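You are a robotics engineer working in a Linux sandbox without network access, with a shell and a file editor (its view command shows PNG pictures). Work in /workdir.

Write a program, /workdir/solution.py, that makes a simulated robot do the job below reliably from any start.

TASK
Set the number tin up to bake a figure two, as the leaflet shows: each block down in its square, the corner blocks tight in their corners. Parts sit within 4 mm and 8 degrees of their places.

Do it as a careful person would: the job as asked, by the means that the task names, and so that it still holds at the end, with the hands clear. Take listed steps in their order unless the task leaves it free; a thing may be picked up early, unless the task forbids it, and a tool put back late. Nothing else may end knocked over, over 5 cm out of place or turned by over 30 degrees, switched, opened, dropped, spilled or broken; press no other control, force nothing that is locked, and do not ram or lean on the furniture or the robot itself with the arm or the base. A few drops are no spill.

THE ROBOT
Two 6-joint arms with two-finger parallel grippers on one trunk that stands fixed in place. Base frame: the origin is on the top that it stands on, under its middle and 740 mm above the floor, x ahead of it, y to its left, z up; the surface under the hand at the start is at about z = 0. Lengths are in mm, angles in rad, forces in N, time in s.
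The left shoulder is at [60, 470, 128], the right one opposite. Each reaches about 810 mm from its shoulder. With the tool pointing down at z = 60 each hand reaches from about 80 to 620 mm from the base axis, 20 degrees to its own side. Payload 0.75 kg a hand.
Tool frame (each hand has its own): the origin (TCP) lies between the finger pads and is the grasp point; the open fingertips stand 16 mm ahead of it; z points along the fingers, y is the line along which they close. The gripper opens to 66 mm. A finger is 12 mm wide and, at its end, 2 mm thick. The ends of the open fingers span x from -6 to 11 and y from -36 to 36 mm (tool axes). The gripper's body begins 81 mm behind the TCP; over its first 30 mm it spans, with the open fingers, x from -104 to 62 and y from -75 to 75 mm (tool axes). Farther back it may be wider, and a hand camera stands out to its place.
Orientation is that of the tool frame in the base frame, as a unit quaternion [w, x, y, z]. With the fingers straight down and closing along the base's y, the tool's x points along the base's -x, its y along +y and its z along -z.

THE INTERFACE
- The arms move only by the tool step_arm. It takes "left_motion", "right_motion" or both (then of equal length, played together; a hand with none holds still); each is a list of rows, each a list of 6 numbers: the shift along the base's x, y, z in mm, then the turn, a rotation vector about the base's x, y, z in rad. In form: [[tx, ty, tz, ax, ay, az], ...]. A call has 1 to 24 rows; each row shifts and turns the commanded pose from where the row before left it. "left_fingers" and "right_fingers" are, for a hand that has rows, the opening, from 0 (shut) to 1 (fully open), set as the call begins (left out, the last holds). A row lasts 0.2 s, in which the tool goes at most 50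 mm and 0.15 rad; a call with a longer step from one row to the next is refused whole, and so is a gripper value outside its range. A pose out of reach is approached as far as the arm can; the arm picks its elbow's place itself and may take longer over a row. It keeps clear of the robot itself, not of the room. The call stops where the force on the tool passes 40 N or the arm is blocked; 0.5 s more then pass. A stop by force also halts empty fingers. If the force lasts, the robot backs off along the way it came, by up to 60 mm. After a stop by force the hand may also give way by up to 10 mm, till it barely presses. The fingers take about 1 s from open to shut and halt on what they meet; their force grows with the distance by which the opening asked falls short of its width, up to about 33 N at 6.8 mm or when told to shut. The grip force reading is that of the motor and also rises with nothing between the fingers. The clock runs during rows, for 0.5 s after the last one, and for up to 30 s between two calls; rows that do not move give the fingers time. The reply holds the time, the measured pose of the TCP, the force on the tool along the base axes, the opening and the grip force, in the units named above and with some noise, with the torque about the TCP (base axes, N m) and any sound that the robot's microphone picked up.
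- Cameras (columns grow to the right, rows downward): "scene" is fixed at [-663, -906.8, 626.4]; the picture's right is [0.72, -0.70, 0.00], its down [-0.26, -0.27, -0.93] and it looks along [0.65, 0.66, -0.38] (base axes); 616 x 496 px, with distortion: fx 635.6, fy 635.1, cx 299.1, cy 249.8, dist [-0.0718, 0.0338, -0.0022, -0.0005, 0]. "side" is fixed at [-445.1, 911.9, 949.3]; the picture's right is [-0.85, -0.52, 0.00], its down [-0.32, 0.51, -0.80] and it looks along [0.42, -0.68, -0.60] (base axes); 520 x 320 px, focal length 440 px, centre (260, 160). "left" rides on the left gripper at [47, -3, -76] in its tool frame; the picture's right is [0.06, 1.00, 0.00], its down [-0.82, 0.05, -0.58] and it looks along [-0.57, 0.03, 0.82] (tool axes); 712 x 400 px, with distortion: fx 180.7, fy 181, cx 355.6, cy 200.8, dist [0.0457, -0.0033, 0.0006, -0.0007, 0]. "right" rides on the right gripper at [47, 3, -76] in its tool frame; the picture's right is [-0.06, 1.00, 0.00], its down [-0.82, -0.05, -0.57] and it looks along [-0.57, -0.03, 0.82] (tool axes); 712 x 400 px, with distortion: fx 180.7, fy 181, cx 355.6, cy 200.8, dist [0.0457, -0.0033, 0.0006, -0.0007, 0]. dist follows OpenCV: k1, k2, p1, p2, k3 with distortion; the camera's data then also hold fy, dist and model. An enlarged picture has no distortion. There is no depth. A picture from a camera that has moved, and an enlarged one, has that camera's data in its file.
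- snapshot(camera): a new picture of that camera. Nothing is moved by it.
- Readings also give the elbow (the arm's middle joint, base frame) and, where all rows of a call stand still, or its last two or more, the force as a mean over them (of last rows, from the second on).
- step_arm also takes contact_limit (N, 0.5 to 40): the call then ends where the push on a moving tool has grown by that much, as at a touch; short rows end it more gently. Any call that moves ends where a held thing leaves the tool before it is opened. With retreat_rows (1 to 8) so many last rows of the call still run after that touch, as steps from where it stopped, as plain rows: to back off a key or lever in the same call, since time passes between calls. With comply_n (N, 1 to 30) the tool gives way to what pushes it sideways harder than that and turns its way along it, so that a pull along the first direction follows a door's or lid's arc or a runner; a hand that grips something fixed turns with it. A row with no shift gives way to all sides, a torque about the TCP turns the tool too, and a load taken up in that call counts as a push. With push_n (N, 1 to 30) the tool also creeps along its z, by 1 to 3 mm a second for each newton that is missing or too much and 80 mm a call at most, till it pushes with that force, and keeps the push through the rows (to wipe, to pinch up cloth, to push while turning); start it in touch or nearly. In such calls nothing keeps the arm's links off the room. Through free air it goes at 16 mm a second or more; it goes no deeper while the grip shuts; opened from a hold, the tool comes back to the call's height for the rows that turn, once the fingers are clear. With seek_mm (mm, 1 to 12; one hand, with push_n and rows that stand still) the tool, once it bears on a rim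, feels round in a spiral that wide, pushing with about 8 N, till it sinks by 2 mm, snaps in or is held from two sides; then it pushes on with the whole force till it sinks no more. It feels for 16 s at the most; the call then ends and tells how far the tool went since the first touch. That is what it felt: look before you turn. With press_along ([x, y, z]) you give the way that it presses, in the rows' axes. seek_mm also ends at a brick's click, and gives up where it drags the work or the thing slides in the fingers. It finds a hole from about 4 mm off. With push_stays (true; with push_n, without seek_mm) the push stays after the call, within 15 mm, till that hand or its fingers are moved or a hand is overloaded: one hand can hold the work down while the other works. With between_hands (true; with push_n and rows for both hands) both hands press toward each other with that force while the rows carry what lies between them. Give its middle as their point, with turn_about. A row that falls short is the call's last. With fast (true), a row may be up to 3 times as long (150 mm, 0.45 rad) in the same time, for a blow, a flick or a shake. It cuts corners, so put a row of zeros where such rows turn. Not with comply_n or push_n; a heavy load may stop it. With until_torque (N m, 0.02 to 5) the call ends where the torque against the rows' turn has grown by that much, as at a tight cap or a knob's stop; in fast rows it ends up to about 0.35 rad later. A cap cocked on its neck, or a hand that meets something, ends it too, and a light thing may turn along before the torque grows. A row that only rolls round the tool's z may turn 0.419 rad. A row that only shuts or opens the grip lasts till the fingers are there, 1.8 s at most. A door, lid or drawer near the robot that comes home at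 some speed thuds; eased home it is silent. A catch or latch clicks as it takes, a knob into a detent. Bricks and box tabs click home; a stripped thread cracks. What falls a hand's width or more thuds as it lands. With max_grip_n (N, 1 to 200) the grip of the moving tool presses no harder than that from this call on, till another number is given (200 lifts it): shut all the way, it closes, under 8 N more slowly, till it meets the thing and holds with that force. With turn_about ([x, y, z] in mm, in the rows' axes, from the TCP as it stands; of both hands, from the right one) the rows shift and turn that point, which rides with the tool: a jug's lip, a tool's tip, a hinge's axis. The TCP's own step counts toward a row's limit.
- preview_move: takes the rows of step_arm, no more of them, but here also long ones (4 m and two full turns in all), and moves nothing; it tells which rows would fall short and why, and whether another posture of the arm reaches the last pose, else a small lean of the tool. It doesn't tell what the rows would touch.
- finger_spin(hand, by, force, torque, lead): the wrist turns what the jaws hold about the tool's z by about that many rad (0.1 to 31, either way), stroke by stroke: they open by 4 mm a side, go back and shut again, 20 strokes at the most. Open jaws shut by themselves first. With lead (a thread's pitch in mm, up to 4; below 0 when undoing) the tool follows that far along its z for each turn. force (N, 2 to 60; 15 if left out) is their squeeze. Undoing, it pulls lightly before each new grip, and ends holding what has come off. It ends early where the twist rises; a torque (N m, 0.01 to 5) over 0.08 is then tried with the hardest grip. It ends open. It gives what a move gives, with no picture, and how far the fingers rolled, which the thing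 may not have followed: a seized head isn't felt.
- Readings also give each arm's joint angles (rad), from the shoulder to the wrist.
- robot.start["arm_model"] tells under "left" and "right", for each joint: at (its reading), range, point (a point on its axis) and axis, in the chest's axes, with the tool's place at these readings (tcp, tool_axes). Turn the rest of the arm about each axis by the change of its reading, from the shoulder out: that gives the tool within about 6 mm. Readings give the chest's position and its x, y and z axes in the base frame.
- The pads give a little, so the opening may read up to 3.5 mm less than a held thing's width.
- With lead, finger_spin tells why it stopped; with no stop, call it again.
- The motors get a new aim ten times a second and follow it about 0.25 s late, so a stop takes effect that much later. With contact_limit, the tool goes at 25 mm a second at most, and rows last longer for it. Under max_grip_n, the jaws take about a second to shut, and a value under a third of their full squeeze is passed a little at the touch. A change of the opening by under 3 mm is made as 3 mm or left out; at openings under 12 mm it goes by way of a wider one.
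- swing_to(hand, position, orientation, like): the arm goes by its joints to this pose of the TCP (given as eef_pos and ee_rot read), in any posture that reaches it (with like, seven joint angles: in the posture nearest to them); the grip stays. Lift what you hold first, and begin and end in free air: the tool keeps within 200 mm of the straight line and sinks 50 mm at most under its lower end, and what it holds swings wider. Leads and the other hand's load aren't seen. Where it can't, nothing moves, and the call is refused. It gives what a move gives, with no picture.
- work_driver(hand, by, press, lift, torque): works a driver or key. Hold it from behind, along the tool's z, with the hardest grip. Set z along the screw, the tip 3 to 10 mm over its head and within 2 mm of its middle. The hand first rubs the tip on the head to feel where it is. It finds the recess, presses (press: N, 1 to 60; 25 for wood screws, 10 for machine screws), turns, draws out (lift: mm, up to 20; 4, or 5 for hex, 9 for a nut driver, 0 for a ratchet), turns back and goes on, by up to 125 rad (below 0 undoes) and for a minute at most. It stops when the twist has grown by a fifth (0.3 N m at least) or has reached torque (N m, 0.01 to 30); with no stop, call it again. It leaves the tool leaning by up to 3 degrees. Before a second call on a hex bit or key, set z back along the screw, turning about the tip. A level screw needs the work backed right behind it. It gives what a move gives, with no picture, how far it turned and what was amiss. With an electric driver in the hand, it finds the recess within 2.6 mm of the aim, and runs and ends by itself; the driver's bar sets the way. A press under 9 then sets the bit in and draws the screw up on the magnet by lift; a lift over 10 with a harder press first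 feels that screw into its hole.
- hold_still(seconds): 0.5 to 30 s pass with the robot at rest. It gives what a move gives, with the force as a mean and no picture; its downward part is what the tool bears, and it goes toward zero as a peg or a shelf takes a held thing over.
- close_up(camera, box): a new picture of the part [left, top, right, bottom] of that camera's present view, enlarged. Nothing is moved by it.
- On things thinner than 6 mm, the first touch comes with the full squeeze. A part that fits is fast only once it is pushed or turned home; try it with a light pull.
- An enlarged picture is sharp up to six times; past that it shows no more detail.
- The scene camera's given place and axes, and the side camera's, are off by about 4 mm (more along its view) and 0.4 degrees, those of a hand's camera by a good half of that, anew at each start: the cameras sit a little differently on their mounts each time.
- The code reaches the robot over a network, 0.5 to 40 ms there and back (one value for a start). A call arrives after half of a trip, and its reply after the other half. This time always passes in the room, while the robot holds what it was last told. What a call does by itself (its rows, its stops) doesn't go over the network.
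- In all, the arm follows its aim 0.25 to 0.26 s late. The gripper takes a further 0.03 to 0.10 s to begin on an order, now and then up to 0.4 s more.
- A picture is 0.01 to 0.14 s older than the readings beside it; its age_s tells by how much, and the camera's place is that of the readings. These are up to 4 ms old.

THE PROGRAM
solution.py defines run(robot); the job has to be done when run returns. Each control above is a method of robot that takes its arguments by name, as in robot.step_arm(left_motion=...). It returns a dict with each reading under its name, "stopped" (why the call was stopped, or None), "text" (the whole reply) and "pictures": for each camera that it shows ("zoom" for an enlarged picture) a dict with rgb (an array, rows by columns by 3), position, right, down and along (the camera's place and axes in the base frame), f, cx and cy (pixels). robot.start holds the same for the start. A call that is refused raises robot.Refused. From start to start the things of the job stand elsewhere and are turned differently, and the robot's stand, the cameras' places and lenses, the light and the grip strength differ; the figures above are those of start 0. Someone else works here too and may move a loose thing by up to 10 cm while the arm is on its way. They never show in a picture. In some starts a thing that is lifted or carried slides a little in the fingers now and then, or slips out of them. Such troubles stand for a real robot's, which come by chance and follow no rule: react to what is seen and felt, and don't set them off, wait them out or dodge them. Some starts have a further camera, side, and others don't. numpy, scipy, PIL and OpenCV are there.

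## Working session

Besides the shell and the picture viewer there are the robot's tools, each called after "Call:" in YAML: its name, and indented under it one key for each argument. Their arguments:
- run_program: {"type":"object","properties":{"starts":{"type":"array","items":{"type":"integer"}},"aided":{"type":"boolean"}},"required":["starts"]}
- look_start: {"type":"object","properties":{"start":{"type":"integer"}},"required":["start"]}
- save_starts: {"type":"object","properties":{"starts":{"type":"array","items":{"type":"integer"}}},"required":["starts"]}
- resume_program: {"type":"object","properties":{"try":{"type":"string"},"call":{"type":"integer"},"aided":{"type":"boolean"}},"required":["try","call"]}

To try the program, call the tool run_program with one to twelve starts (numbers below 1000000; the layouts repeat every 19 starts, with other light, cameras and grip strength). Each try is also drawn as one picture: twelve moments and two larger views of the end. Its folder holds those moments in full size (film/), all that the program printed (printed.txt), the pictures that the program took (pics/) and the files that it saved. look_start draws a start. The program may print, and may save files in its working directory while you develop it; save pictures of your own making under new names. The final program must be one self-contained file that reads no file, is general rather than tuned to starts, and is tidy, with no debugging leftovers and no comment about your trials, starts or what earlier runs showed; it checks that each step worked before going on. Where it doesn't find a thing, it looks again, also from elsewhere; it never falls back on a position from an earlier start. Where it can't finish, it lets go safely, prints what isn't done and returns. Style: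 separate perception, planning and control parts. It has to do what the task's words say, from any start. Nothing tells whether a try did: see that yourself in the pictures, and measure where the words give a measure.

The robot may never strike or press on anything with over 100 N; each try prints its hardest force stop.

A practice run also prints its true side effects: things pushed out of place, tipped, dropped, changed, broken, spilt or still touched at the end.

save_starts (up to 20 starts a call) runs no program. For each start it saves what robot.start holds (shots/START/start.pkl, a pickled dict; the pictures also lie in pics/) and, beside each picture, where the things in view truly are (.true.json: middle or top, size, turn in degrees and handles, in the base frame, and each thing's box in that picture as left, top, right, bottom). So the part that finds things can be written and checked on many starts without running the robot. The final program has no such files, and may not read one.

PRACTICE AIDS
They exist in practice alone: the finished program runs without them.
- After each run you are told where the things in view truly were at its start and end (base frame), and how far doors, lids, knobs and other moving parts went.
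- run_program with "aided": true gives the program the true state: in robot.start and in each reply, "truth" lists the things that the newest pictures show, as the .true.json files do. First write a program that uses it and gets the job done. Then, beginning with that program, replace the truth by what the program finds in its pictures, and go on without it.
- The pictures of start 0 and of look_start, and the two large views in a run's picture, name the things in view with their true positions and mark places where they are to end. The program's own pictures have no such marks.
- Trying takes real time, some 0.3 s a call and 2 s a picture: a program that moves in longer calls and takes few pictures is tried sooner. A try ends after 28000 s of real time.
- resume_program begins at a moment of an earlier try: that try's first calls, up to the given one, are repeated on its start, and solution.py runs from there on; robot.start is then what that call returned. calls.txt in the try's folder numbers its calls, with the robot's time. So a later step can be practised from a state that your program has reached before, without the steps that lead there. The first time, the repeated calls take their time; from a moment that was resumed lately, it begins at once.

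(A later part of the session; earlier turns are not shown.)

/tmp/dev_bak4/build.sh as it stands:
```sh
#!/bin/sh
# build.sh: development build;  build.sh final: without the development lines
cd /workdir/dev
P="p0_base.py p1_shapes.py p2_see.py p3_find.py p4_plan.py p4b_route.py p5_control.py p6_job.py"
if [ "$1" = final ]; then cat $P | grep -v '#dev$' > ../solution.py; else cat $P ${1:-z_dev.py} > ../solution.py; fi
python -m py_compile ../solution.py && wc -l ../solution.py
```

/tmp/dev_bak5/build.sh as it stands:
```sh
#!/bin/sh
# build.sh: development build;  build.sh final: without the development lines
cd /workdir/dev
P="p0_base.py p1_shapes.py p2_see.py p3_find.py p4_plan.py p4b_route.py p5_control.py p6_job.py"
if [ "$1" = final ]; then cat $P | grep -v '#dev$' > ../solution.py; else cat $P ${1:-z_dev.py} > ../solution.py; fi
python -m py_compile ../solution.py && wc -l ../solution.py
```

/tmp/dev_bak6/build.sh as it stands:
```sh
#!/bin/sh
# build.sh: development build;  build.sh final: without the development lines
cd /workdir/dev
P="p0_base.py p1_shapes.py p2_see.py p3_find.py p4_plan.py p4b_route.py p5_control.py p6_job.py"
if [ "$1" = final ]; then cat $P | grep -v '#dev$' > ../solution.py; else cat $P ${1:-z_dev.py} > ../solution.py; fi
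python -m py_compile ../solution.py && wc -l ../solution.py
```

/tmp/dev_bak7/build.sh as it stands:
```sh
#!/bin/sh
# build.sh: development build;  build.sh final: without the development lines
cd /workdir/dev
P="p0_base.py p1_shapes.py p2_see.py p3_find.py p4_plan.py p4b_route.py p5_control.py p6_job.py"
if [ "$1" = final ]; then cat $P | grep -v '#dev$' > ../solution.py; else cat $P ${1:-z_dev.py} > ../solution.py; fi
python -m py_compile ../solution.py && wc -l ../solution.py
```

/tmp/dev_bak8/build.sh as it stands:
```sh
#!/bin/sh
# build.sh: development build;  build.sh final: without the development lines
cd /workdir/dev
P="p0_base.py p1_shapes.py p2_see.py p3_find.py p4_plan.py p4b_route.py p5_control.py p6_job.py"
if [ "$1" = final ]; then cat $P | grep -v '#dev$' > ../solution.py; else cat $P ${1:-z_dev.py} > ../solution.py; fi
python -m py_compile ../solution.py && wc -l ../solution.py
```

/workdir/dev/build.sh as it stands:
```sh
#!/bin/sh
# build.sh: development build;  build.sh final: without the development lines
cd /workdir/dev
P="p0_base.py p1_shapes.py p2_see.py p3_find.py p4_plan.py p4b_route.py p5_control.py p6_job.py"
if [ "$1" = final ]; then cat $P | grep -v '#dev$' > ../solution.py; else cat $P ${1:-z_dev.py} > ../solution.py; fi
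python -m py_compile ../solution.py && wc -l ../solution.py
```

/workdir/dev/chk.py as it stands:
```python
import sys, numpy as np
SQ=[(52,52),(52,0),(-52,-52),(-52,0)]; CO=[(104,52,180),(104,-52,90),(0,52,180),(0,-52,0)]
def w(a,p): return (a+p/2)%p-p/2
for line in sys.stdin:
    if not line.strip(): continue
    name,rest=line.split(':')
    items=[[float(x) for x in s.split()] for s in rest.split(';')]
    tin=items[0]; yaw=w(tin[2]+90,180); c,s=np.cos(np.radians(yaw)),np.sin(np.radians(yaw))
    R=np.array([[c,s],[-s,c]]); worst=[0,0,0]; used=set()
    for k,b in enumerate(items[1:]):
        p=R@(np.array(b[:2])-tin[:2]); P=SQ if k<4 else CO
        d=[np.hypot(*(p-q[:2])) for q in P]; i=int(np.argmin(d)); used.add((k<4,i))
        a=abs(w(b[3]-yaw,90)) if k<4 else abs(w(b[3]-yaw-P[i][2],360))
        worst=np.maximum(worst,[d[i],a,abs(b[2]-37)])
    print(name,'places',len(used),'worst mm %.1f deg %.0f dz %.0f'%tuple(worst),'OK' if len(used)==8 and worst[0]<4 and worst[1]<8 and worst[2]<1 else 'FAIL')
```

View /workdir/runs/027_start6010/film.png

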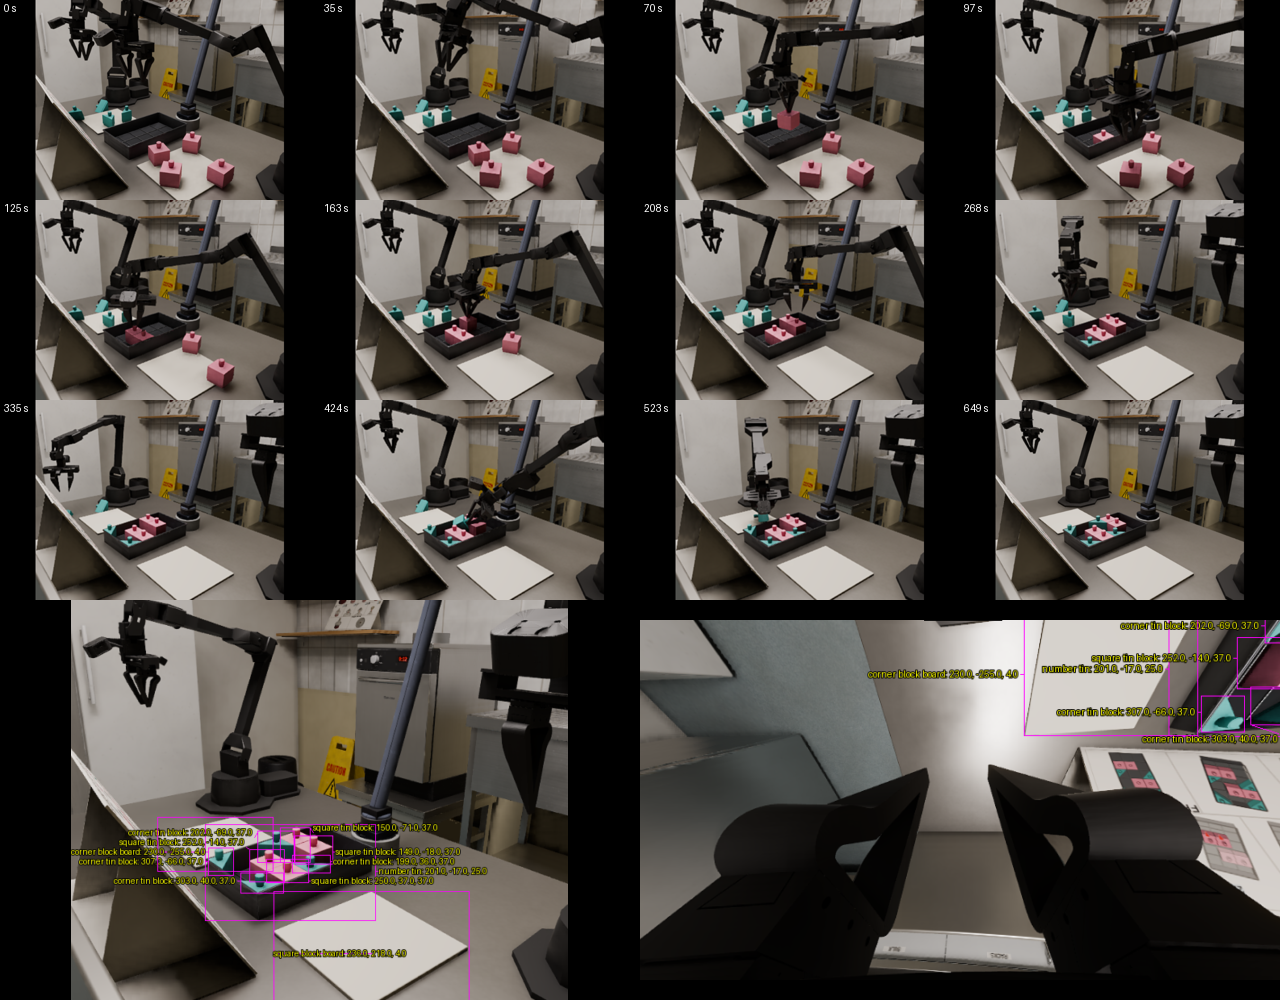

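Call:
run_program:
  starts: [6012,6013,6014,6015,6016,6017,6018,6019,6020,6023,6025,6028]

```text
start 6012: the program ran to its end; ended at 433 s after 303 calls; force stops 0; side effects: none; picture: runs/028_start6012/film.png
truly, at the start (base frame, mm): number tin middle [202.0, 28.0, 25.0], turned -96.0 degrees; square tin block middle [136.0, 343.0, 41.0], turned 74.0 degrees; square tin block middle [113.0, 208.0, 38.0], turned 108.0 degrees; square tin block middle [265.0, 329.0, 41.0], turned 154.0 degrees; square tin block middle [261.0, 209.0, 41.0], turned -90.0 degrees; corner tin block middle [169.0, -188.0, 41.0], turned 130.0 degrees; corner tin block middle [188.0, -282.0, 41.0], turned 108.0 degrees; corner tin block middle [343.0, -192.0, 41.0], turned -117.0 degrees; corner tin block middle [269.0, -145.0, 41.0], turned -60.0 degrees; number tin leaflet middle [503.0, 40.0, 133.0], turned -90.0 degrees; square block board middle [230.0, 255.0, 4.0], turned -90.0 degrees; corner block board middle [241.0, -197.0, 4.0], turned -87.0 degrees
truly, at the end (base frame, mm): number tin middle [202.0, 28.0, 25.0], turned -96.0 degrees; square tin block middle [151.0, 33.0, 37.0], turned 174.0 degrees; square tin block middle [146.0, -18.0, 37.0], turned -6.0 degrees; square tin block middle [259.0, 75.0, 37.0], turned -96.0 degrees; square tin block middle [255.0, 23.0, 37.0], turned -97.0 degrees; corner tin block middle [208.0, 81.0, 37.0], turned 174.0 degrees; corner tin block middle [197.0, -24.0, 37.0], turned -6.0 degrees; corner tin block middle [311.0, 70.0, 37.0], turned 174.0 degrees; corner tin block middle [301.0, -34.0, 37.0], turned 84.0 degrees; square block board middle [230.0, 255.0, 4.0], turned -90.0 degrees;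 corner block board middle [241.0, -197.0, 4.0], turned -87.0 degrees

start 6013: the program ran to its end; ended at 682 s after 426 calls; force stops 0; side effects: none; picture: runs/028_start6013/film.png
truly, at the start (base frame, mm): number tin middle [306.0, 28.0, 25.0], turned -93.0 degrees; square tin block middle [300.0, 329.0, 41.0], turned -88.0 degrees; square tin block middle [257.0, 238.0, 41.0], turned -84.0 degrees; square tin block middle [423.0, 291.0, 41.0], turned 77.0 degrees; square tin block middle [371.0, 217.0, 41.0], turned -94.0 degrees; corner tin block middle [201.0, -91.0, 25.0], turned -118.0 degrees; corner tin block middle [232.0, -328.0, 33.0], turned -66.0 degrees; corner tin block middle [317.0, -209.0, 41.0], turned -102.0 degrees; corner tin block middle [402.0, -289.0, 41.0], turned -16.0 degrees; corner block board middle [324.0, -207.0, 4.0], turned -110.0 degrees; square block board middle [326.0, 268.0, 4.0], turned -94.0 degrees; number tin leaflet middle [576.0, -22.0, 133.0], turned -89.0 degrees
truly, at the end (base frame, mm): number tin middle [306.0, 28.0, 25.0], turned -93.0 degrees; square tin block middle [361.0, 78.0, 37.0], turned 87.0 degrees; square tin block middle [357.0, 26.0, 37.0], turned -93.0 degrees; square tin block middle [255.0, 30.0, 37.0], turned 177.0 degrees; square tin block middle [251.0, -22.0, 37.0], turned -92.0 degrees; corner tin block middle [303.0, -23.0, 37.0], turned -3.0 degrees; corner tin block middle [409.0, -28.0, 37.0], turned 87.0 degrees; corner tin block middle [309.0, 81.0, 37.0], turned 177.0 degrees; corner tin block middle [413.0, 76.0, 37.0], turned 177.0 degrees; square block board middle [326.0, 268.0, 4.0], turned -94.0 degrees; corner block board middle [324.0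, -207.0, 4.0], turned -110.0 degrees
Trying again: a move was stopped: stopped in row 5 (left hand): the held thing left the tool; the commanded pose is now the measured one.
Trying again: a move was stopped: stopped in row 3 (left hand): the held thing left the tool; the commanded pose is now the measured one.
Trying again: a move was stopped: stopped in row 6 (left hand): the held thing left the tool; the commanded pose is now the measured one.

start 6014: the program ran to its end; ended at 548 s after 358 calls; force stops 0; side effects: none; picture: runs/028_start6014/film.png
truly, at the start (base frame, mm): number tin middle [325.0, 75.0, 25.0], turned -90.0 degrees; square tin block middle [228.0, 398.0, 39.0], turned -139.0 degrees; square tin block middle [267.0, 233.0, 41.0], turned 166.0 degrees; square tin block middle [397.0, 394.0, 41.0], turned -108.0 degrees; square tin block middle [409.0, 204.0, 38.0], turned -100.0 degrees; corner tin block middle [287.0, -118.0, 41.0], turned -100.0 degrees; corner tin block middle [208.0, -305.0, 33.0], turned -104.0 degrees; corner tin block middle [435.0, -64.0, 41.0], turned -43.0 degrees; corner tin block middle [410.0, -164.0, 41.0], turned -57.0 degrees; corner block board middle [330.0, -155.0, 4.0], turned -90.0 degrees; square block board middle [345.0, 315.0, 4.0], turned -88.0 degrees; number tin leaflet middle [600.0, 111.0, 133.0], turned -89.0 degrees
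truly, at the end (base frame, mm): number tin middle [325.0, 75.0, 25.0], turned -90.0 degrees; square tin block middle [272.0, 75.0, 37.0], turned -1.0 degrees; square tin block middle [377.0, 127.0, 37.0], turned 180.0 degrees; square tin block middle [378.0, 76.0, 37.0], turned -90.0 degrees; square tin block middle [273.0, 22.0, 37.0], turned 0.0 degrees; corner tin block middle [326.0, 128.0, 37.0], turned -180.0 degrees; corner tin block middle [429.0, 23.0, 37.0], turned 88.0 degrees; corner tin block middle [324.0, 22.0, 37.0], turned 0.0 degrees; corner tin block middle [429.0, 126.0, 37.0], turned 179.0 degrees; square block board middle [345.0, 315.0, 4.0], turned -88.0 degrees; corner block board middle [330.0, -155.0, 4.0], turned -90.0 degrees
Trying again: a move was stopped: stopped in row 8 (left hand): the held thing left the tool; the commanded pose is now the measured one.
Trying again: a move was stopped: stopped in row 6 (left hand): the held thing left the tool; the commanded pose is now the measured one.
Trying again: a move was stopped: stopped in row 8 (left hand): the held thing left the tool; the commanded pose is now the measured one.
Trying again: the corner has moved.

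start 6015: the program ran to its end; ended at 450 s after 303 calls; force stops 0; side effects: none; picture: runs/028_start6015/film.png
truly, at the start (base frame, mm): number tin middle [251.0, 77.0, 25.0], turned -90.0 degrees; square tin block middle [232.0, 353.0, 41.0], turned -86.0 degrees; square tin block middle [193.0, 257.0, 41.0], turned 31.0 degrees; square tin block middle [389.0, 401.0, 40.0], turned 37.0 degrees; square tin block middle [315.0, 230.0, 41.0], turned -23.0 degrees; corner tin block middle [248.0, -131.0, 41.0], turned 27.0 degrees; corner tin block middle [164.0, -284.0, 37.0], turned 63.0 degrees; corner tin block middle [353.0, -71.0, 41.0], turned -135.0 degrees; corner tin block middle [395.0, -235.0, 37.0], turned 6.0 degrees; corner block board middle [275.0, -175.0, 4.0], turned -90.0 degrees; number tin leaflet middle [533.0, 88.0, 133.0], turned -94.0 degrees; square block board middle [280.0, 305.0, 4.0], turned -90.0 degrees
truly, at the end (base frame, mm): number tin middle [251.0, 77.0, 25.0], turned -90.0 degrees; square tin block middle [199.0, 77.0, 37.0], turned 89.0 degrees; square tin block middle [302.0, 78.0, 37.0], turned -89.0 degrees; square tin block middle [199.0, 25.0, 37.0], turned -180.0 degrees; square tin block middle [303.0, 130.0, 37.0], turned 1.0 degrees; corner tin block middle [250.0, 130.0, 37.0], turned -180.0 degrees; corner tin block middle [250.0, 25.0, 37.0], turned 1.0 degrees; corner tin block middle [355.0, 129.0, 37.0], turned 180.0 degrees; corner tin block middle [355.0, 25.0, 37.0], turned 89.0 degrees; square block board middle [280.0, 305.0, 4.0], turned -90.0 degrees; corner block board middle [275.0, -175.0, 4.0], turned -90.0 degrees
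Trying again: the square is no longer where it was.

start 6016: the program ran to its end; ended at 555 s after 379 calls; force stops 0; side effects: none; picture: runs/028_start6016/film.png
truly, at the start (base frame, mm): number tin middle [268.0, 9.0, 25.0], turned -90.0 degrees; square tin block middle [219.0, 355.0, 41.0], turned 69.0 degrees; square tin block middle [195.0, 255.0, 41.0], turned 14.0 degrees; square tin block middle [300.0, 314.0, 41.0], turned 145.0 degrees; square tin block middle [317.0, 157.0, 41.0], turned 34.0 degrees; corner tin block middle [183.0, -158.0, 41.0], turned 177.0 degrees; corner tin block middle [188.0, -334.0, 33.0], turned 78.0 degrees; corner tin block middle [384.0, -167.0, 41.0], turned -85.0 degrees; corner tin block middle [377.0, -307.0, 41.0], turned -85.0 degrees; corner block board middle [280.0, -205.0, 4.0], turned -90.0 degrees; number tin leaflet middle [525.0, 8.0, 133.0], turned -90.0 degrees; square block board middle [266.0, 254.0, 4.0], turned -103.0 degrees
truly, at the end (base frame, mm): number tin middle [269.0, 10.0, 25.0], turned -90.0 degrees; square tin block middle [217.0, 10.0, 37.0], turned 0.0 degrees; square tin block middle [216.0, -42.0, 37.0], turned 180.0 degrees; square tin block middle [321.0, 10.0, 37.0], turned 0.0 degrees; square tin block middle [321.0, 62.0, 37.0], turned -89.0 degrees; corner tin block middle [373.0, -43.0, 37.0], turned 90.0 degrees; corner tin block middle [268.0, -42.0, 37.0], turned 1.0 degrees; corner tin block middle [374.0, 63.0, 37.0], turned 179.0 degrees; corner tin block middle [269.0, 63.0, 37.0], turned 180.0 degrees; square block board middle [266.0, 254.0, 4.0], turned -103.0 degrees; corner block board middle [280.0, -205.0, 4.0], turned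 -90.0 degrees
Trying again: the tin is not where it was.
Trying again: the tin is not where it was.

start 6017: the program ran to its end; ended at 398 s after 283 calls; force stops 0; side effects: none; picture: runs/028_start6017/film.png
truly, at the start (base frame, mm): number tin middle [325.0, 16.0, 25.0], turned -87.0 degrees; square tin block middle [253.0, 354.0, 41.0], turned -47.0 degrees; square tin block middle [270.0, 270.0, 41.0], turned 151.0 degrees; square tin block middle [389.0, 326.0, 41.0], turned 134.0 degrees; square tin block middle [424.0, 173.0, 41.0], turned 172.0 degrees; corner tin block middle [312.0, -204.0, 41.0], turned 164.0 degrees; corner tin block middle [270.0, -299.0, 41.0], turned 118.0 degrees; corner tin block middle [410.0, -108.0, 36.0], turned 86.0 degrees; corner tin block middle [423.0, -276.0, 41.0], turned 39.0 degrees; square block board middle [337.0, 257.0, 4.0], turned -91.0 degrees; corner block board middle [355.0, -228.0, 4.0], turned -95.0 degrees; number tin leaflet middle [587.0, 16.0, 133.0], turned -90.0 degrees
truly, at the end (base frame, mm): number tin middle [325.0, 17.0, 25.0], turned -87.0 degrees; square tin block middle [377.0, 20.0, 37.0], turned -177.0 degrees; square tin block middle [275.0, -38.0, 37.0], turned 3.0 degrees; square tin block middle [273.0, 13.0, 37.0], turned 3.0 degrees; square tin block middle [374.0, 72.0, 37.0], turned -177.0 degrees; corner tin block middle [432.0, -29.0, 37.0], turned 92.0 degrees; corner tin block middle [327.0, -36.0, 37.0], turned 3.0 degrees; corner tin block middle [427.0, 73.0, 37.0], turned -178.0 degrees; corner tin block middle [323.0, 70.0, 37.0], turned -177.0 degrees; square block board middle [337.0, 257.0, 4.0], turned -91.0 degrees;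 corner block board middle [355.0, -228.0, 4.0], turned -95.0 degrees
Trying again: the corner has moved.

start 6018: the program ran to its end; ended at 642 s after 433 calls; force stops 0; side effects: none; picture: runs/028_start6018/film.png
truly, at the start (base frame, mm): number tin middle [301.0, 26.0, 25.0], turned -86.0 degrees; square tin block middle [307.0, 298.0, 41.0], turned -16.0 degrees; square tin block middle [241.0, 210.0, 41.0], turned -52.0 degrees; square tin block middle [439.0, 324.0, 38.0], turned 160.0 degrees; square tin block middle [433.0, 199.0, 39.0], turned 104.0 degrees; corner tin block middle [285.0, -192.0, 41.0], turned -13.0 degrees; corner tin block middle [198.0, -353.0, 0.0], turned 149.0 degrees; corner tin block middle [475.0, -138.0, 25.0], turned 138.0 degrees; corner tin block middle [378.0, -253.0, 41.0], turned -175.0 degrees; corner block board middle [330.0, -205.0, 4.0], turned -90.0 degrees; square block board middle [323.0, 247.0, 4.0], turned -90.0 degrees; number tin leaflet middle [592.0, 58.0, 133.0], turned -88.0 degrees
truly, at the end (base frame, mm): number tin middle [301.0, 26.0, 25.0], turned -86.0 degrees; square tin block middle [252.0, -30.0, 37.0], turned 94.0 degrees; square tin block middle [351.0, 81.0, 37.0], turned 4.0 degrees; square tin block middle [354.0, 29.0, 37.0], turned -177.0 degrees; square tin block middle [249.0, 22.0, 37.0], turned 94.0 degrees; corner tin block middle [403.0, 84.0, 37.0], turned -177.0 degrees; corner tin block middle [299.0, 79.0, 37.0], turned -176.0 degrees; corner tin block middle [304.0, -26.0, 37.0], turned 4.0 degrees; corner tin block middle [409.0, -20.0, 37.0], turned 94.0 degrees; square block board middle [323.0, 247.0, 4.0], turned -90.0 degrees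; corner block board middle [330.0, -205.0, 4.0], turned -90.0 degrees
Trying again: a move was stopped: stopped in row 6 (left hand): the held thing left the tool; the commanded pose is now the measured one.

start 6019: the program ran to its end; ended at 382 s after 266 calls; force stops 0; side effects: none; picture: runs/028_start6019/film.png
truly, at the start (base frame, mm): number tin middle [271.0, -6.0, 25.0], turned 91.0 degrees; square tin block middle [251.0, 339.0, 41.0], turned -76.0 degrees; square tin block middle [271.0, 173.0, 41.0], turned 23.0 degrees; square tin block middle [336.0, 340.0, 41.0], turned -9.0 degrees; square tin block middle [378.0, 223.0, 41.0], turned -66.0 degrees; corner tin block middle [251.0, -209.0, 41.0], turned 13.0 degrees; corner tin block middle [159.0, -326.0, 33.0], turned 35.0 degrees; corner tin block middle [323.0, -158.0, 41.0], turned 96.0 degrees; corner tin block middle [377.0, -290.0, 41.0], turned -23.0 degrees; corner block board middle [276.0, -207.0, 4.0], turned -89.0 degrees; number tin leaflet middle [548.0, -21.0, 133.0], turned -91.0 degrees; square block board middle [280.0, 255.0, 4.0], turned -90.0 degrees
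truly, at the end (base frame, mm): number tin middle [271.0, -6.0, 25.0], turned 91.0 degrees; square tin block middle [219.0, -60.0, 37.0], turned -179.0 degrees; square tin block middle [219.0, -8.0, 37.0], turned -179.0 degrees; square tin block middle [323.0, -5.0, 37.0], turned -179.0 degrees; square tin block middle [322.0, 47.0, 37.0], turned 91.0 degrees; corner tin block middle [375.0, 48.0, 37.0], turned -178.0 degrees; corner tin block middle [271.0, -57.0, 37.0], turned 1.0 degrees; corner tin block middle [377.0, -56.0, 37.0], turned 91.0 degrees; corner tin block middle [270.0, 46.0, 37.0], turned -178.0 degrees; square block board middle [280.0, 255.0, 4.0], turned -90.0 degrees; corner block board middle [276.0, -207.0, 4.0], turned -89.0 degrees

start 6020: the program ran to its end; ended at 577 s after 359 calls; force stops 0; side effects: none; picture: runs/028_start6020/film.png
truly, at the start (base frame, mm): number tin middle [317.0, 18.0, 25.0], turned -92.0 degrees; square tin block middle [280.0, 259.0, 41.0], turned -156.0 degrees; square tin block middle [260.0, 171.0, 40.0], turned 151.0 degrees; square tin block middle [400.0, 330.0, 41.0], turned 97.0 degrees; square tin block middle [392.0, 213.0, 41.0], turned -168.0 degrees; corner tin block middle [243.0, -137.0, 41.0], turned -139.0 degrees; corner tin block middle [198.0, -346.0, 33.0], turned -148.0 degrees; corner tin block middle [341.0, -146.0, 41.0], turned 99.0 degrees; corner tin block middle [383.0, -278.0, 41.0], turned 8.0 degrees; corner block board middle [297.0, -197.0, 4.0], turned -86.0 degrees; number tin leaflet middle [582.0, 92.0, 133.0], turned -88.0 degrees; square block board middle [328.0, 292.0, 4.0], turned -68.0 degrees
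truly, at the end (base frame, mm): number tin middle [317.0, 18.0, 25.0], turned -92.0 degrees; square tin block middle [266.0, 19.0, 37.0], turned 88.0 degrees; square tin block middle [369.0, 16.0, 37.0], turned -93.0 degrees; square tin block middle [263.0, -32.0, 37.0], turned -2.0 degrees; square tin block middle [371.0, 69.0, 37.0], turned 178.0 degrees; corner tin block middle [423.0, 66.0, 37.0], turned 178.0 degrees; corner tin block middle [420.0, -39.0, 37.0], turned 87.0 degrees; corner tin block middle [314.0, -35.0, 37.0], turned -2.0 degrees; corner tin block middle [320.0, 70.0, 37.0], turned 178.0 degrees; square block board middle [328.0, 292.0, 4.0], turned -68.0 degrees; corner block board middle [297.0, -197.0, 4.0], turned -86.0 degrees
Trying again: a move was stopped: stopped in row 8 (left hand): the held thing left the tool; the commanded pose is now the measured one.
Trying again: a move was stopped: stopped in row 5 (left hand): the held thing left the tool; the commanded pose is now the measured one.
Trying again: a move was stopped: stopped in row 7 (left hand): the held thing left the tool; the commanded pose is now the measured one.

start 6023: the program ran to its end; ended at 588 s after 373 calls; force stops 0; side effects: none; picture: runs/028_start6023/film.png
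truly, at the start (base frame, mm): number tin middle [273.0, 36.0, 25.0], turned -88.0 degrees; square tin block middle [285.0, 339.0, 41.0], turned -168.0 degrees; square tin block middle [167.0, 225.0, 37.0], turned 2.0 degrees; square tin block middle [369.0, 359.0, 41.0], turned 12.0 degrees; square tin block middle [260.0, 237.0, 41.0], turned 22.0 degrees; corner tin block middle [296.0, -211.0, 41.0], turned 158.0 degrees; corner tin block middle [23.0, -262.0, 33.0], turned -135.0 degrees; corner tin block middle [360.0, -81.0, 4.0], turned 12.0 degrees; corner tin block middle [400.0, -296.0, 41.0], turned -25.0 degrees; corner block board middle [336.0, -215.0, 4.0], turned -91.0 degrees; square block board middle [282.0, 263.0, 4.0], turned -88.0 degrees; number tin leaflet middle [550.0, 4.0, 133.0], turned -90.0 degrees
truly, at the end (base frame, mm): number tin middle [273.0, 36.0, 25.0], turned -88.0 degrees; square tin block middle [223.0, -18.0, 37.0], turned -178.0 degrees; square tin block middle [221.0, 35.0, 37.0], turned 91.0 degrees; square tin block middle [326.0, 37.0, 37.0], turned 92.0 degrees; square tin block middle [324.0, 89.0, 37.0], turned -178.0 degrees; corner tin block middle [377.0, 91.0, 37.0], turned -178.0 degrees; corner tin block middle [379.0, -14.0, 37.0], turned 92.0 degrees; corner tin block middle [274.0, -17.0, 37.0], turned 2.0 degrees; corner tin block middle [273.0, 89.0, 37.0], turned -178.0 degrees; square block board middle [282.0, 264.0, 4.0], turned -88.0 degrees; corner block board middle [336.0, -215.0, 4.0], turned -91.0 degrees

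start 6025: the program ran to its end; ended at 567 s after 366 calls; force stops 0; side effects: none; picture: runs/028_start6025/film.png
truly, at the start (base frame, mm): number tin middle [257.0, 63.0, 25.0], turned -93.0 degrees; square tin block middle [229.0, 398.0, 41.0], turned -126.0 degrees; square tin block middle [196.0, 241.0, 41.0], turned -69.0 degrees; square tin block middle [339.0, 414.0, 41.0], turned 115.0 degrees; square tin block middle [313.0, 225.0, 41.0], turned 71.0 degrees; corner tin block middle [287.0, -116.0, 41.0], turned 51.0 degrees; corner tin block middle [212.0, -243.0, 41.0], turned 172.0 degrees; corner tin block middle [412.0, -105.0, 0.0], turned -72.0 degrees; corner tin block middle [351.0, -267.0, 41.0], turned -111.0 degrees; corner block board middle [274.0, -169.0, 4.0], turned -85.0 degrees; number tin leaflet middle [557.0, 86.0, 133.0], turned -90.0 degrees; square block board middle [282.0, 321.0, 4.0], turned -88.0 degrees
truly, at the end (base frame, mm): number tin middle [257.0, 63.0, 25.0], turned -93.0 degrees; square tin block middle [205.0, 65.0, 37.0], turned 177.0 degrees; square tin block middle [310.0, 61.0, 37.0], turned -2.0 degrees; square tin block middle [312.0, 113.0, 37.0], turned -93.0 degrees; square tin block middle [202.0, 13.0, 37.0], turned 87.0 degrees; corner tin block middle [363.0, 111.0, 37.0], turned 177.0 degrees; corner tin block middle [260.0, 116.0, 37.0], turned 177.0 degrees; corner tin block middle [255.0, 10.0, 37.0], turned -3.0 degrees; corner tin block middle [359.0, 6.0, 37.0], turned 87.0 degrees; square block board middle [282.0, 321.0, 4.0], turned -88.0 degrees; corner block board middle [274.0, -169.0, 4.0], turned -85.0 degrees

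start 6028: the program ran to its end; ended at 653 s after 439 calls; force stops 0; side effects: none; picture: runs/028_start6028/film.png
truly, at the start (base frame, mm): number tin middle [273.0, 38.0, 25.0], turned 88.0 degrees; square tin block middle [269.0, 345.0, 41.0], turned 44.0 degrees; square tin block middle [177.0, 184.0, 41.0], turned 61.0 degrees; square tin block middle [396.0, 277.0, 38.0], turned -85.0 degrees; square tin block middle [387.0, 185.0, 39.0], turned -158.0 degrees; corner tin block middle [282.0, -96.0, 41.0], turned -21.0 degrees; corner tin block middle [153.0, -329.0, 0.0], turned 119.0 degrees; corner tin block middle [423.0, -152.0, 27.0], turned 159.0 degrees; corner tin block middle [351.0, -215.0, 41.0], turned 20.0 degrees; corner block board middle [279.0, -199.0, 4.0], turned -88.0 degrees; number tin leaflet middle [539.0, 16.0, 133.0], turned -86.0 degrees; square block board middle [279.0, 252.0, 4.0], turned -92.0 degrees
truly, at the end (base frame, mm): number tin middle [273.0, 38.0, 25.0], turned 88.0 degrees; square tin block middle [326.0, 89.0, 37.0], turned -2.0 degrees; square tin block middle [219.0, -13.0, 37.0], turned 178.0 degrees; square tin block middle [326.0, 36.0, 37.0], turned -92.0 degrees; square tin block middle [222.0, 39.0, 37.0], turned 88.0 degrees; corner tin block middle [379.0, 87.0, 37.0], turned 178.0 degrees; corner tin block middle [275.0, 90.0, 37.0], turned 178.0 degrees; corner tin block middle [271.0, -14.0, 37.0], turned -1.0 degrees; corner tin block middle [376.0, -18.0, 37.0], turned 88.0 degrees; square block board middle [279.0, 252.0, 4.0], turned -92.0 degrees; corner block board middle [279.0, -199.0, 4.0], turned -88.0 degrees
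```

```bash
cd /workdir; python dev/chk.py <<'EOF'
6012: 202 28 -96; 151 33 37 174; 146 -18 37 -6; 259 75 37 -96; 255 23 37 -97; 208 81 37 174; 197 -24 37 -6; 311 70 37 174; 301 -34 37 84
6013: 306 28 -93; 361 78 37 87; 357 26 37 -93; 255 30 37 177; 251 -22 37 -92; 303 -23 37 -3; 409 -28 37 87; 309 81 37 177; 413 76 37 177
6014: 325 75 -90; 272 75 37 -1; 377 127 37 180; 378 76 37 -90; 273 22 37 0; 326 128 37 -180; 429 23 37 88; 324 22 37 0; 429 126 37 179
6015: 251 77 -90; 199 77 37 89; 302 78 37 -89; 199 25 37 -180; 303 130 37 1; 250 130 37 -180; 250 25 37 1; 355 129 37 180; 355 25 37 89
6016: 269 10 -90; 217 10 37 0; 216 -42 37 180; 321 10 37 0; 321 62 37 -89; 373 -43 37 90; 268 -42 37 1; 374 63 37 179; 269 63 37 180
6017: 325 17 -87; 377 20 37 -177; 275 -38 37 3; 273 13 37 3; 374 72 37 -177; 432 -29 37 92; 327 -36 37 3; 427 73 37 -178; 323 70 37 -177
6018: 301 26 -86; 252 -30 37 94; 351 81 37 4; 354 29 37 -177; 249 22 37 94; 403 84 37 -177; 299 79 37 -176; 304 -26 37 4; 409 -20 37 94
6019: 271 -6 91; 219 -60 37 -179; 219 -8 37 -179; 323 -5 37 -179; 322 47 37 91; 375 48 37 -178; 271 -57 37 1; 377 -56 37 91; 270 46 37 -178
6020: 317 18 -92; 266 19 37 88; 369 16 37 -93; 263 -32 37 -2; 371 69 37 178; 423 66 37 178; 420 -39 37 87; 314 -35 37 -2; 320 70 37 178
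6023: 273 36 -88; 223 -18 37 -178; 221 35 37 91; 326 37 37 92; 324 89 37 -178; 377 91 37 -178; 379 -14 37 92; 274 -17 37 2; 273 89 37 -178
6025: 257 63 -93; 205 65 37 177; 310 61 37 -2; 312 113 37 -93; 202 13 37 87; 363 111 37 177; 260 116 37 177; 255 10 37 -3; 359 6 37 87
6028: 273 38 88; 326 89 37 -2; 219 -13 37 178; 326 36 37 -92; 222 39 37 88; 379 87 37 178; 275 90 37 178; 271 -14 37 -1; 376 -18 37 88
EOF
cat dev/z_dev.py; cat dev/t76.py; cat dev/t73.py
```

```text
6012 places 8 worst mm 1.4 deg 1 dz 0 OK
6013 places 8 worst mm 2.3 deg 1 dz 0 OK
6014 places 8 worst mm 1.4 deg 2 dz 0 OK
6015 places 8 worst mm 1.4 deg 1 dz 0 OK
6016 places 8 worst mm 1.4 deg 1 dz 0 OK
6017 places 8 worst mm 1.6 deg 1 dz 0 OK
6018 places 8 worst mm 2.2 deg 1 dz 0 OK
6019 places 8 worst mm 1.4 deg 1 dz 0 OK
6020 places 8 worst mm 1.7 deg 1 dz 0 OK
6023 places 8 worst mm 2.1 deg 1 dz 0 OK
6025 places 8 worst mm 1.6 deg 1 dz 0 OK
6028 places 8 worst mm 1.3 deg 1 dz 0 OK


import pickle, time, traceback
class Rec:
    def __init__(s,robot): s.r=robot; s.start=robot.start; s.Refused=robot.Refused; s.last=robot.start; s.moves=[]; s.n=0
    def step_arm(s,**k):
        s.last=s.r.step_arm(**k); s.n+=1; s.moves.append((s.n,k,{a:b for a,b in s.last.items() if a!='pictures'})); return s.last
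    def snapshot(s,**k): s.n+=1; s.pic=s.r.snapshot(**k); return s.pic
    def close_up(s,**k): s.n+=1; s.pic=s.r.close_up(**k); return s.pic
LOOKS=[]
_look=Arm.look
def look(arm,*a,**k):
    v=_look(arm,*a,**k); r=arm.link.robot; sc=JOB.scene; b=arm.hand.bias
    pic=dict(list(r.pic['pictures'].values())[0]); del pic['rgb']
    nm={SQUARE:'S',CORNER:'C',TIN:'T',LEAFLET:'L'}
    LOOKS.append(dict(n=r.n,side=arm.side,pic=pic,reading=v.reading,opening=v.opening,white=v.white,bias=(b.sag.copy(),b.rise,b.offset.copy()),lev=b.levelled_at,
        things=[(nm[t.shape],t.pose.copy(),t in sc.placed.values()) for t in sc.things()],load=arm.load and (nm[arm.load.shape],arm.load.pose.copy()),truth=r.pic.get('truth')))
    print(f'    [pic {r.n}]'); return v
Arm.look=look
def run(robot):
    global JOB
    import builtins
    robot=Rec(robot); out=open('log.txt','w'); keep=builtins.print; t0=time.time()
    def pr(*a):
        keep(*a,file=out); out.flush()
        if str(a[0]).startswith(('Trying','While','Not done')): keep(*a)
    globals()['print']=pr
    np.set_printoptions(suppress=True)
    try:
        JOB=Job(robot); JOB.run()
    except Exception: keep(traceback.format_exc()[-900:]); pr(traceback.format_exc())
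    keep('calls',robot.n,'looks',len(LOOKS),'real s',round(time.time()-t0))
    pickle.dump((LOOKS,robot.moves),open('log.pkl','wb'))
import glob,re,sys
for d in sorted(glob.glob(f'/workdir/runs/{sys.argv[1]}/log.txt')):
    ls=open(d).read().split('\n'); pic=0; plan=''; npic=0
    for i,l in enumerate(ls):
        if l.startswith('    [pic'): pic=int(l[9:-1]); npic+=1
        if ' cost ' in l: plan=l; npic=0
        if l.strip().startswith(('clearing','nudge')): print(d.split('start')[1][:-8],pic,l.strip()[:90])
        if l.startswith('Trying') and 'TEST' not in l and 'left the tool' not in l:
            m=re.search(r'(\w+) cost (\S+) width (\S+) tilt (\d+) from (\[.*\]) leaning (\d+)',plan)
            print(d.split('start')[1][:-8],pic,f'+{npic}',l[14:40],'|',m and ' '.join(m.groups()) or plan[:40],'|',ls[i-1].strip()[:62])
from t72 import *
def show(a):
    s,n=a.split(':'); run=glob.glob(f'/workdir/runs/*_start{s}')[-1].split('/')[-1]; n=int(n); l=looks(run)[n]; v,sc,load=replay(run,l)
    with contextlib.redirect_stdout(io.StringIO()):
        sc.see_tin(v,least=0.78); F,B=strays(l)
        odd=[b for b in B if abs(b[1][0])<175 and abs(b[1][1])<123 and b[2]>12]
        b=[b for b in odd if v.would_show(apply(sc.tin.pose,b[1])[None],[])[0]][0]
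        sc.blocks=[x for x in sc.blocks if length(apply(sc.in_tin(x.pose),(0,0,33))-b[1])>70 or x in sc.placed.values() or x.shape.name!=b[0]]
        old=list(sc.blocks); sc.see_blocks(v,thorough=True)
    im=canvas(v)
    for x in sc.blocks: draw(im,v,x.shape,x.pose,1,(255,120,0) if x in old else (0,0,255),sc.things(x))
    cv2.circle(im,tuple(v.project(apply(sc.tin.pose,b[1])).round().astype(int).tolist()),5,(0,255,255),2)
    cv2.putText(im,f'{a} z{b[1][2]:.0f} t{b[2]:.0f}',(5,25),0,0.9,(0,255,255),2); return cv2.resize(im,None,fx=.75,fy=.75,interpolation=cv2.INTER_AREA)
if __name__=='__main__':
    with Pool(2) as p: cv2.imwrite('/tmp/v.png',mont(p.map(show,sys.argv[1:],1),3))
```

View /workdir/runs/028_start6016/film.png

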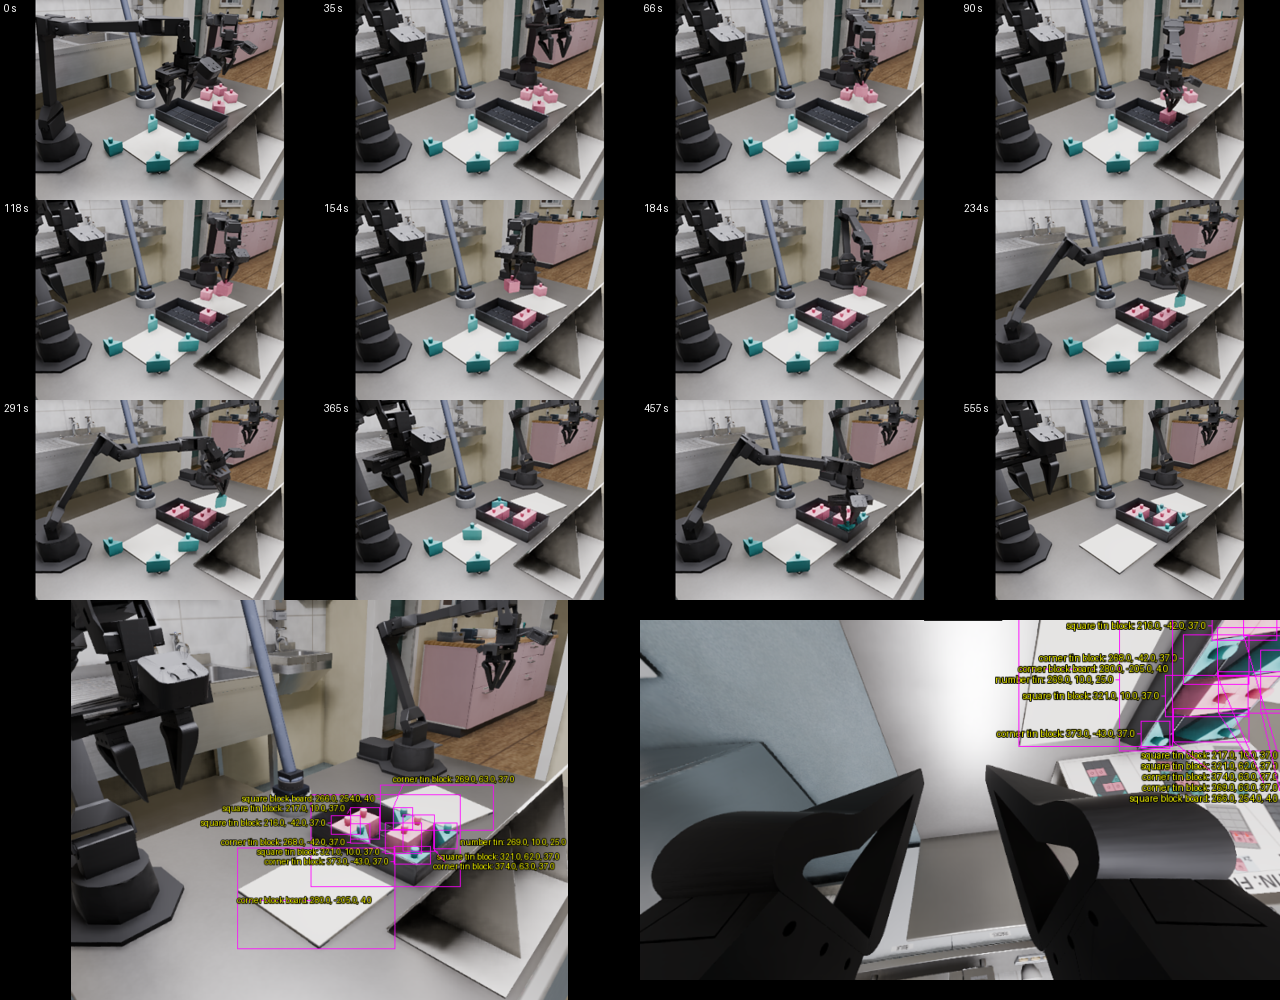

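```bash
cd /workdir/dev; ./build.sh; ls ../runs/027_start6010/pics | wc -l; sed -n 200,300p ../runs/027_start6010/calls.txt | tr '\n' ';'
```

```text
2419 ../solution.py
296
200 292.4 s close_up;201 294.3 s step_arm;202 294.3 s close_up;203 295.9 s step_arm;204 297.2 s step_arm;205 297.2 s close_up;206 298.5 s step_arm;207 300.4 s step_arm;208 300.4 s close_up;209 302.1 s step_arm;210 302.1 s close_up;211 304.3 s step_arm;212 309.7 s step_arm;213 309.7 s close_up;214 311.8 s step_arm;215 311.8 s close_up;216 313.5 s step_arm;217 315.6 s step_arm;218 315.6 s close_up;219 323.3 s step_arm;220 323.3 s close_up;221 334.6 s step_arm;222 339.9 s step_arm;223 345.2 s step_arm;224 346.4 s step_arm;225 346.4 s close_up;226 348.3 s step_arm;227 348.3 s close_up;228 349.9 s step_arm;229 349.9 s close_up;230 351.5 s step_arm;231 353.6 s step_arm;232 353.6 s close_up;233 361.6 s step_arm;234 363.3 s step_arm;235 363.3 s close_up;236 365.3 s step_arm;237 366.4 s step_arm;238 367.6 s step_arm;239 368.6 s step_arm;240 369.8 s step_arm;241 371.3 s step_arm;242 372.8 s step_arm;243 372.8 s close_up;244 374.8 s step_arm;245 377.9 s step_arm;246 377.9 s close_up;247 380.1 s step_arm;248 380.1 s close_up;249 381.5 s step_arm;250 381.5 s close_up;251 383.1 s step_arm;252 385.2 s step_arm;253 385.2 s close_up;254 388.1 s step_arm;255 391.4 s step_arm;256 391.4 s close_up;257 401.3 s step_arm;258 401.3 s close_up;259 406.6 s step_arm;260 411.7 s step_arm;261 416.8 s step_arm;262 416.8 s close_up;263 422.1 s step_arm;264 422.1 s close_up;265 424.3 s step_arm;266 424.3 s close_up;267 426.5 s step_arm;268 428.6 s step_arm;269 428.6 s close_up;270 433.0 s step_arm;271 433.0 s close_up;272 435.2 s step_arm;273 435.2 s close_up;274 436.5 s step_arm;275 438.2 s step_arm;276 438.2 s close_up;277 440.7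 s step_arm;278 440.7 s close_up;279 442.9 s step_arm;280 444.2 s step_arm;281 444.2 s close_up;282 445.5 s step_arm;283 447.0 s step_arm;284 447.0 s close_up;285 448.7 s step_arm;286 448.7 s close_up;287 456.3 s step_arm;288 459.0 s step_arm;289 459.0 s close_up;290 464.8 s step_arm;291 466.9 s step_arm;292 466.9 s close_up;293 468.3 s step_arm;294 468.3 s close_up;295 469.9 s step_arm;296 469.9 s close_up;297 471.1 s step_arm;298 473.4 s step_arm;299 475.6 s step_arm;300 475.6 s close_up;
```

Call:
run_program:
  starts: [6010,6016,6002]
  aided: true

```text
start 6010: the program ran to its end; ended at 613 s after 404 calls; force stops 1, the hardest at 40 N; side effects: none; picture: runs/029_start6010/film.png
truly, at the start (base frame, mm): number tin middle [201.0, -17.0, 25.0], turned -88.0 degrees; square tin block middle [199.0, 315.0, 41.0], turned 4.0 degrees; square tin block middle [138.0, 154.0, 41.0], turned -61.0 degrees; square tin block middle [304.0, 235.0, 41.0], turned 39.0 degrees; square tin block middle [266.0, 137.0, 41.0], turned -106.0 degrees; corner tin block middle [182.0, -207.0, 41.0], turned -90.0 degrees; corner tin block middle [203.0, -398.0, 25.0], turned 19.0 degrees; corner tin block middle [275.0, -181.0, 41.0], turned -39.0 degrees; corner tin block middle [351.0, -330.0, 37.0], turned 0.0 degrees; number tin leaflet middle [476.0, -39.0, 133.0], turned -96.0 degrees; corner block board middle [230.0, -255.0, 4.0], turned -90.0 degrees; square block board middle [236.0, 218.0, 4.0], turned -92.0 degrees
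truly, at the end (base frame, mm): number tin middle [201.0, -17.0, 25.0], turned -88.0 degrees; square tin block middle [151.0, -71.0, 37.0], turned 93.0 degrees; square tin block middle [149.0, -20.0, 37.0], turned 3.0 degrees; square tin block middle [251.0, 37.0, 37.0], turned -177.0 degrees; square tin block middle [253.0, -15.0, 37.0], turned 91.0 degrees; corner tin block middle [199.0, 36.0, 37.0], turned -178.0 degrees; corner tin block middle [202.0, -68.0, 37.0], turned 3.0 degrees; corner tin block middle [303.0, 40.0, 37.0], turned -178.0 degrees; corner tin block middle [308.0, -65.0, 37.0], turned 92.0 degrees; corner block board middle [230.0, -255.0, 4.0], turned -90.0 degrees; square block board middle [236.0, 218.0, 4.0], turned -92.0 degrees
Trying again: a move was stopped: stopped in row 8 (right hand): the held thing left the tool; the commanded pose is now the measured one.
Trying again: a move was stopped: stopped in row 3 (right hand): the force on the tool passed its limit at 40 N (the readings are from after the stop); the commanded pose is now the measured one.
Trying again: a move fell short.
calls 404 looks 140 real s 996

start 6016: the program ran to its end; ended at 381 s after 262 calls; force stops 0; side effects: none; picture: runs/029_start6016/film.png
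truly, at the start (base frame, mm): number tin middle [268.0, 9.0, 25.0], turned -90.0 degrees; square tin block middle [219.0, 355.0, 41.0], turned 69.0 degrees; square tin block middle [195.0, 255.0, 41.0], turned 14.0 degrees; square tin block middle [300.0, 314.0, 41.0], turned 145.0 degrees; square tin block middle [317.0, 157.0, 41.0], turned 34.0 degrees; corner tin block middle [183.0, -158.0, 41.0], turned 177.0 degrees; corner tin block middle [188.0, -334.0, 33.0], turned 78.0 degrees; corner tin block middle [384.0, -167.0, 41.0], turned -85.0 degrees; corner tin block middle [377.0, -307.0, 41.0], turned -85.0 degrees; corner block board middle [280.0, -205.0, 4.0], turned -90.0 degrees; number tin leaflet middle [525.0, 8.0, 133.0], turned -90.0 degrees; square block board middle [266.0, 254.0, 4.0], turned -103.0 degrees
truly, at the end (base frame, mm): number tin middle [268.0, 10.0, 25.0], turned -90.0 degrees; square tin block middle [216.0, 9.0, 37.0], turned 0.0 degrees; square tin block middle [320.0, 62.0, 37.0], turned -180.0 degrees; square tin block middle [215.0, -43.0, 37.0], turned 179.0 degrees; square tin block middle [320.0, 9.0, 37.0], turned -90.0 degrees; corner tin block middle [372.0, -43.0, 37.0], turned 90.0 degrees; corner tin block middle [267.0, -41.0, 37.0], turned 1.0 degrees; corner tin block middle [373.0, 61.0, 37.0], turned 180.0 degrees; corner tin block middle [268.0, 62.0, 37.0], turned 180.0 degrees; square block board middle [266.0, 254.0, 4.0], turned -103.0 degrees; corner block board middle [280.0, -205.0, 4.0], turned -90.0 degrees
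calls 262 looks 99 real s 608

start 6002: the program ran to its end; ended at 437 s after 300 calls; force stops 0; side effects: none; picture: runs/029_start6002/film.png
truly, at the start (base frame, mm): number tin middle [316.0, -25.0, 25.0], turned -84.0 degrees; square tin block middle [233.0, 317.0, 39.0], turned -175.0 degrees; square tin block middle [236.0, 148.0, 41.0], turned 178.0 degrees; square tin block middle [388.0, 320.0, 38.0], turned 123.0 degrees; square tin block middle [349.0, 204.0, 41.0], turned -115.0 degrees; corner tin block middle [253.0, -182.0, 37.0], turned -139.0 degrees; corner tin block middle [287.0, -384.0, 41.0], turned -100.0 degrees; corner tin block middle [335.0, -316.0, 41.0], turned -69.0 degrees; corner tin block middle [446.0, -351.0, 41.0], turned -58.0 degrees; square block board middle [330.0, 205.0, 4.0], turned -90.0 degrees; corner block board middle [338.0, -273.0, 4.0], turned -73.0 degrees; number tin leaflet middle [584.0, -53.0, 133.0], turned -92.0 degrees
truly, at the end (base frame, mm): number tin middle [316.0, -25.0, 25.0], turned -84.0 degrees; square tin block middle [367.0, -18.0, 37.0], turned 6.0 degrees; square tin block middle [270.0, -83.0, 37.0], turned -174.0 degrees; square tin block middle [265.0, -31.0, 37.0], turned 6.0 degrees; square tin block middle [361.0, 33.0, 37.0], turned 6.0 degrees; corner tin block middle [415.0, 38.0, 37.0], turned -174.0 degrees; corner tin block middle [425.0, -65.0, 37.0], turned 96.0 degrees; corner tin block middle [321.0, -78.0, 37.0], turned 6.0 degrees; corner tin block middle [310.0, 28.0, 37.0], turned -174.0 degrees; corner block board middle [338.0, -273.0, 4.0], turned -73.0 degrees; square block board middle [330.0, 205.0, 4.0], turned -90.0 degrees
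Trying again: the square is no longer where it was.
Trying again: the corner has moved.
Trying again: a move was stopped: stopped in row 5 (right hand): the held thing left the tool; the commanded pose is now the measured one.
calls 300 looks 109 real s 681
```

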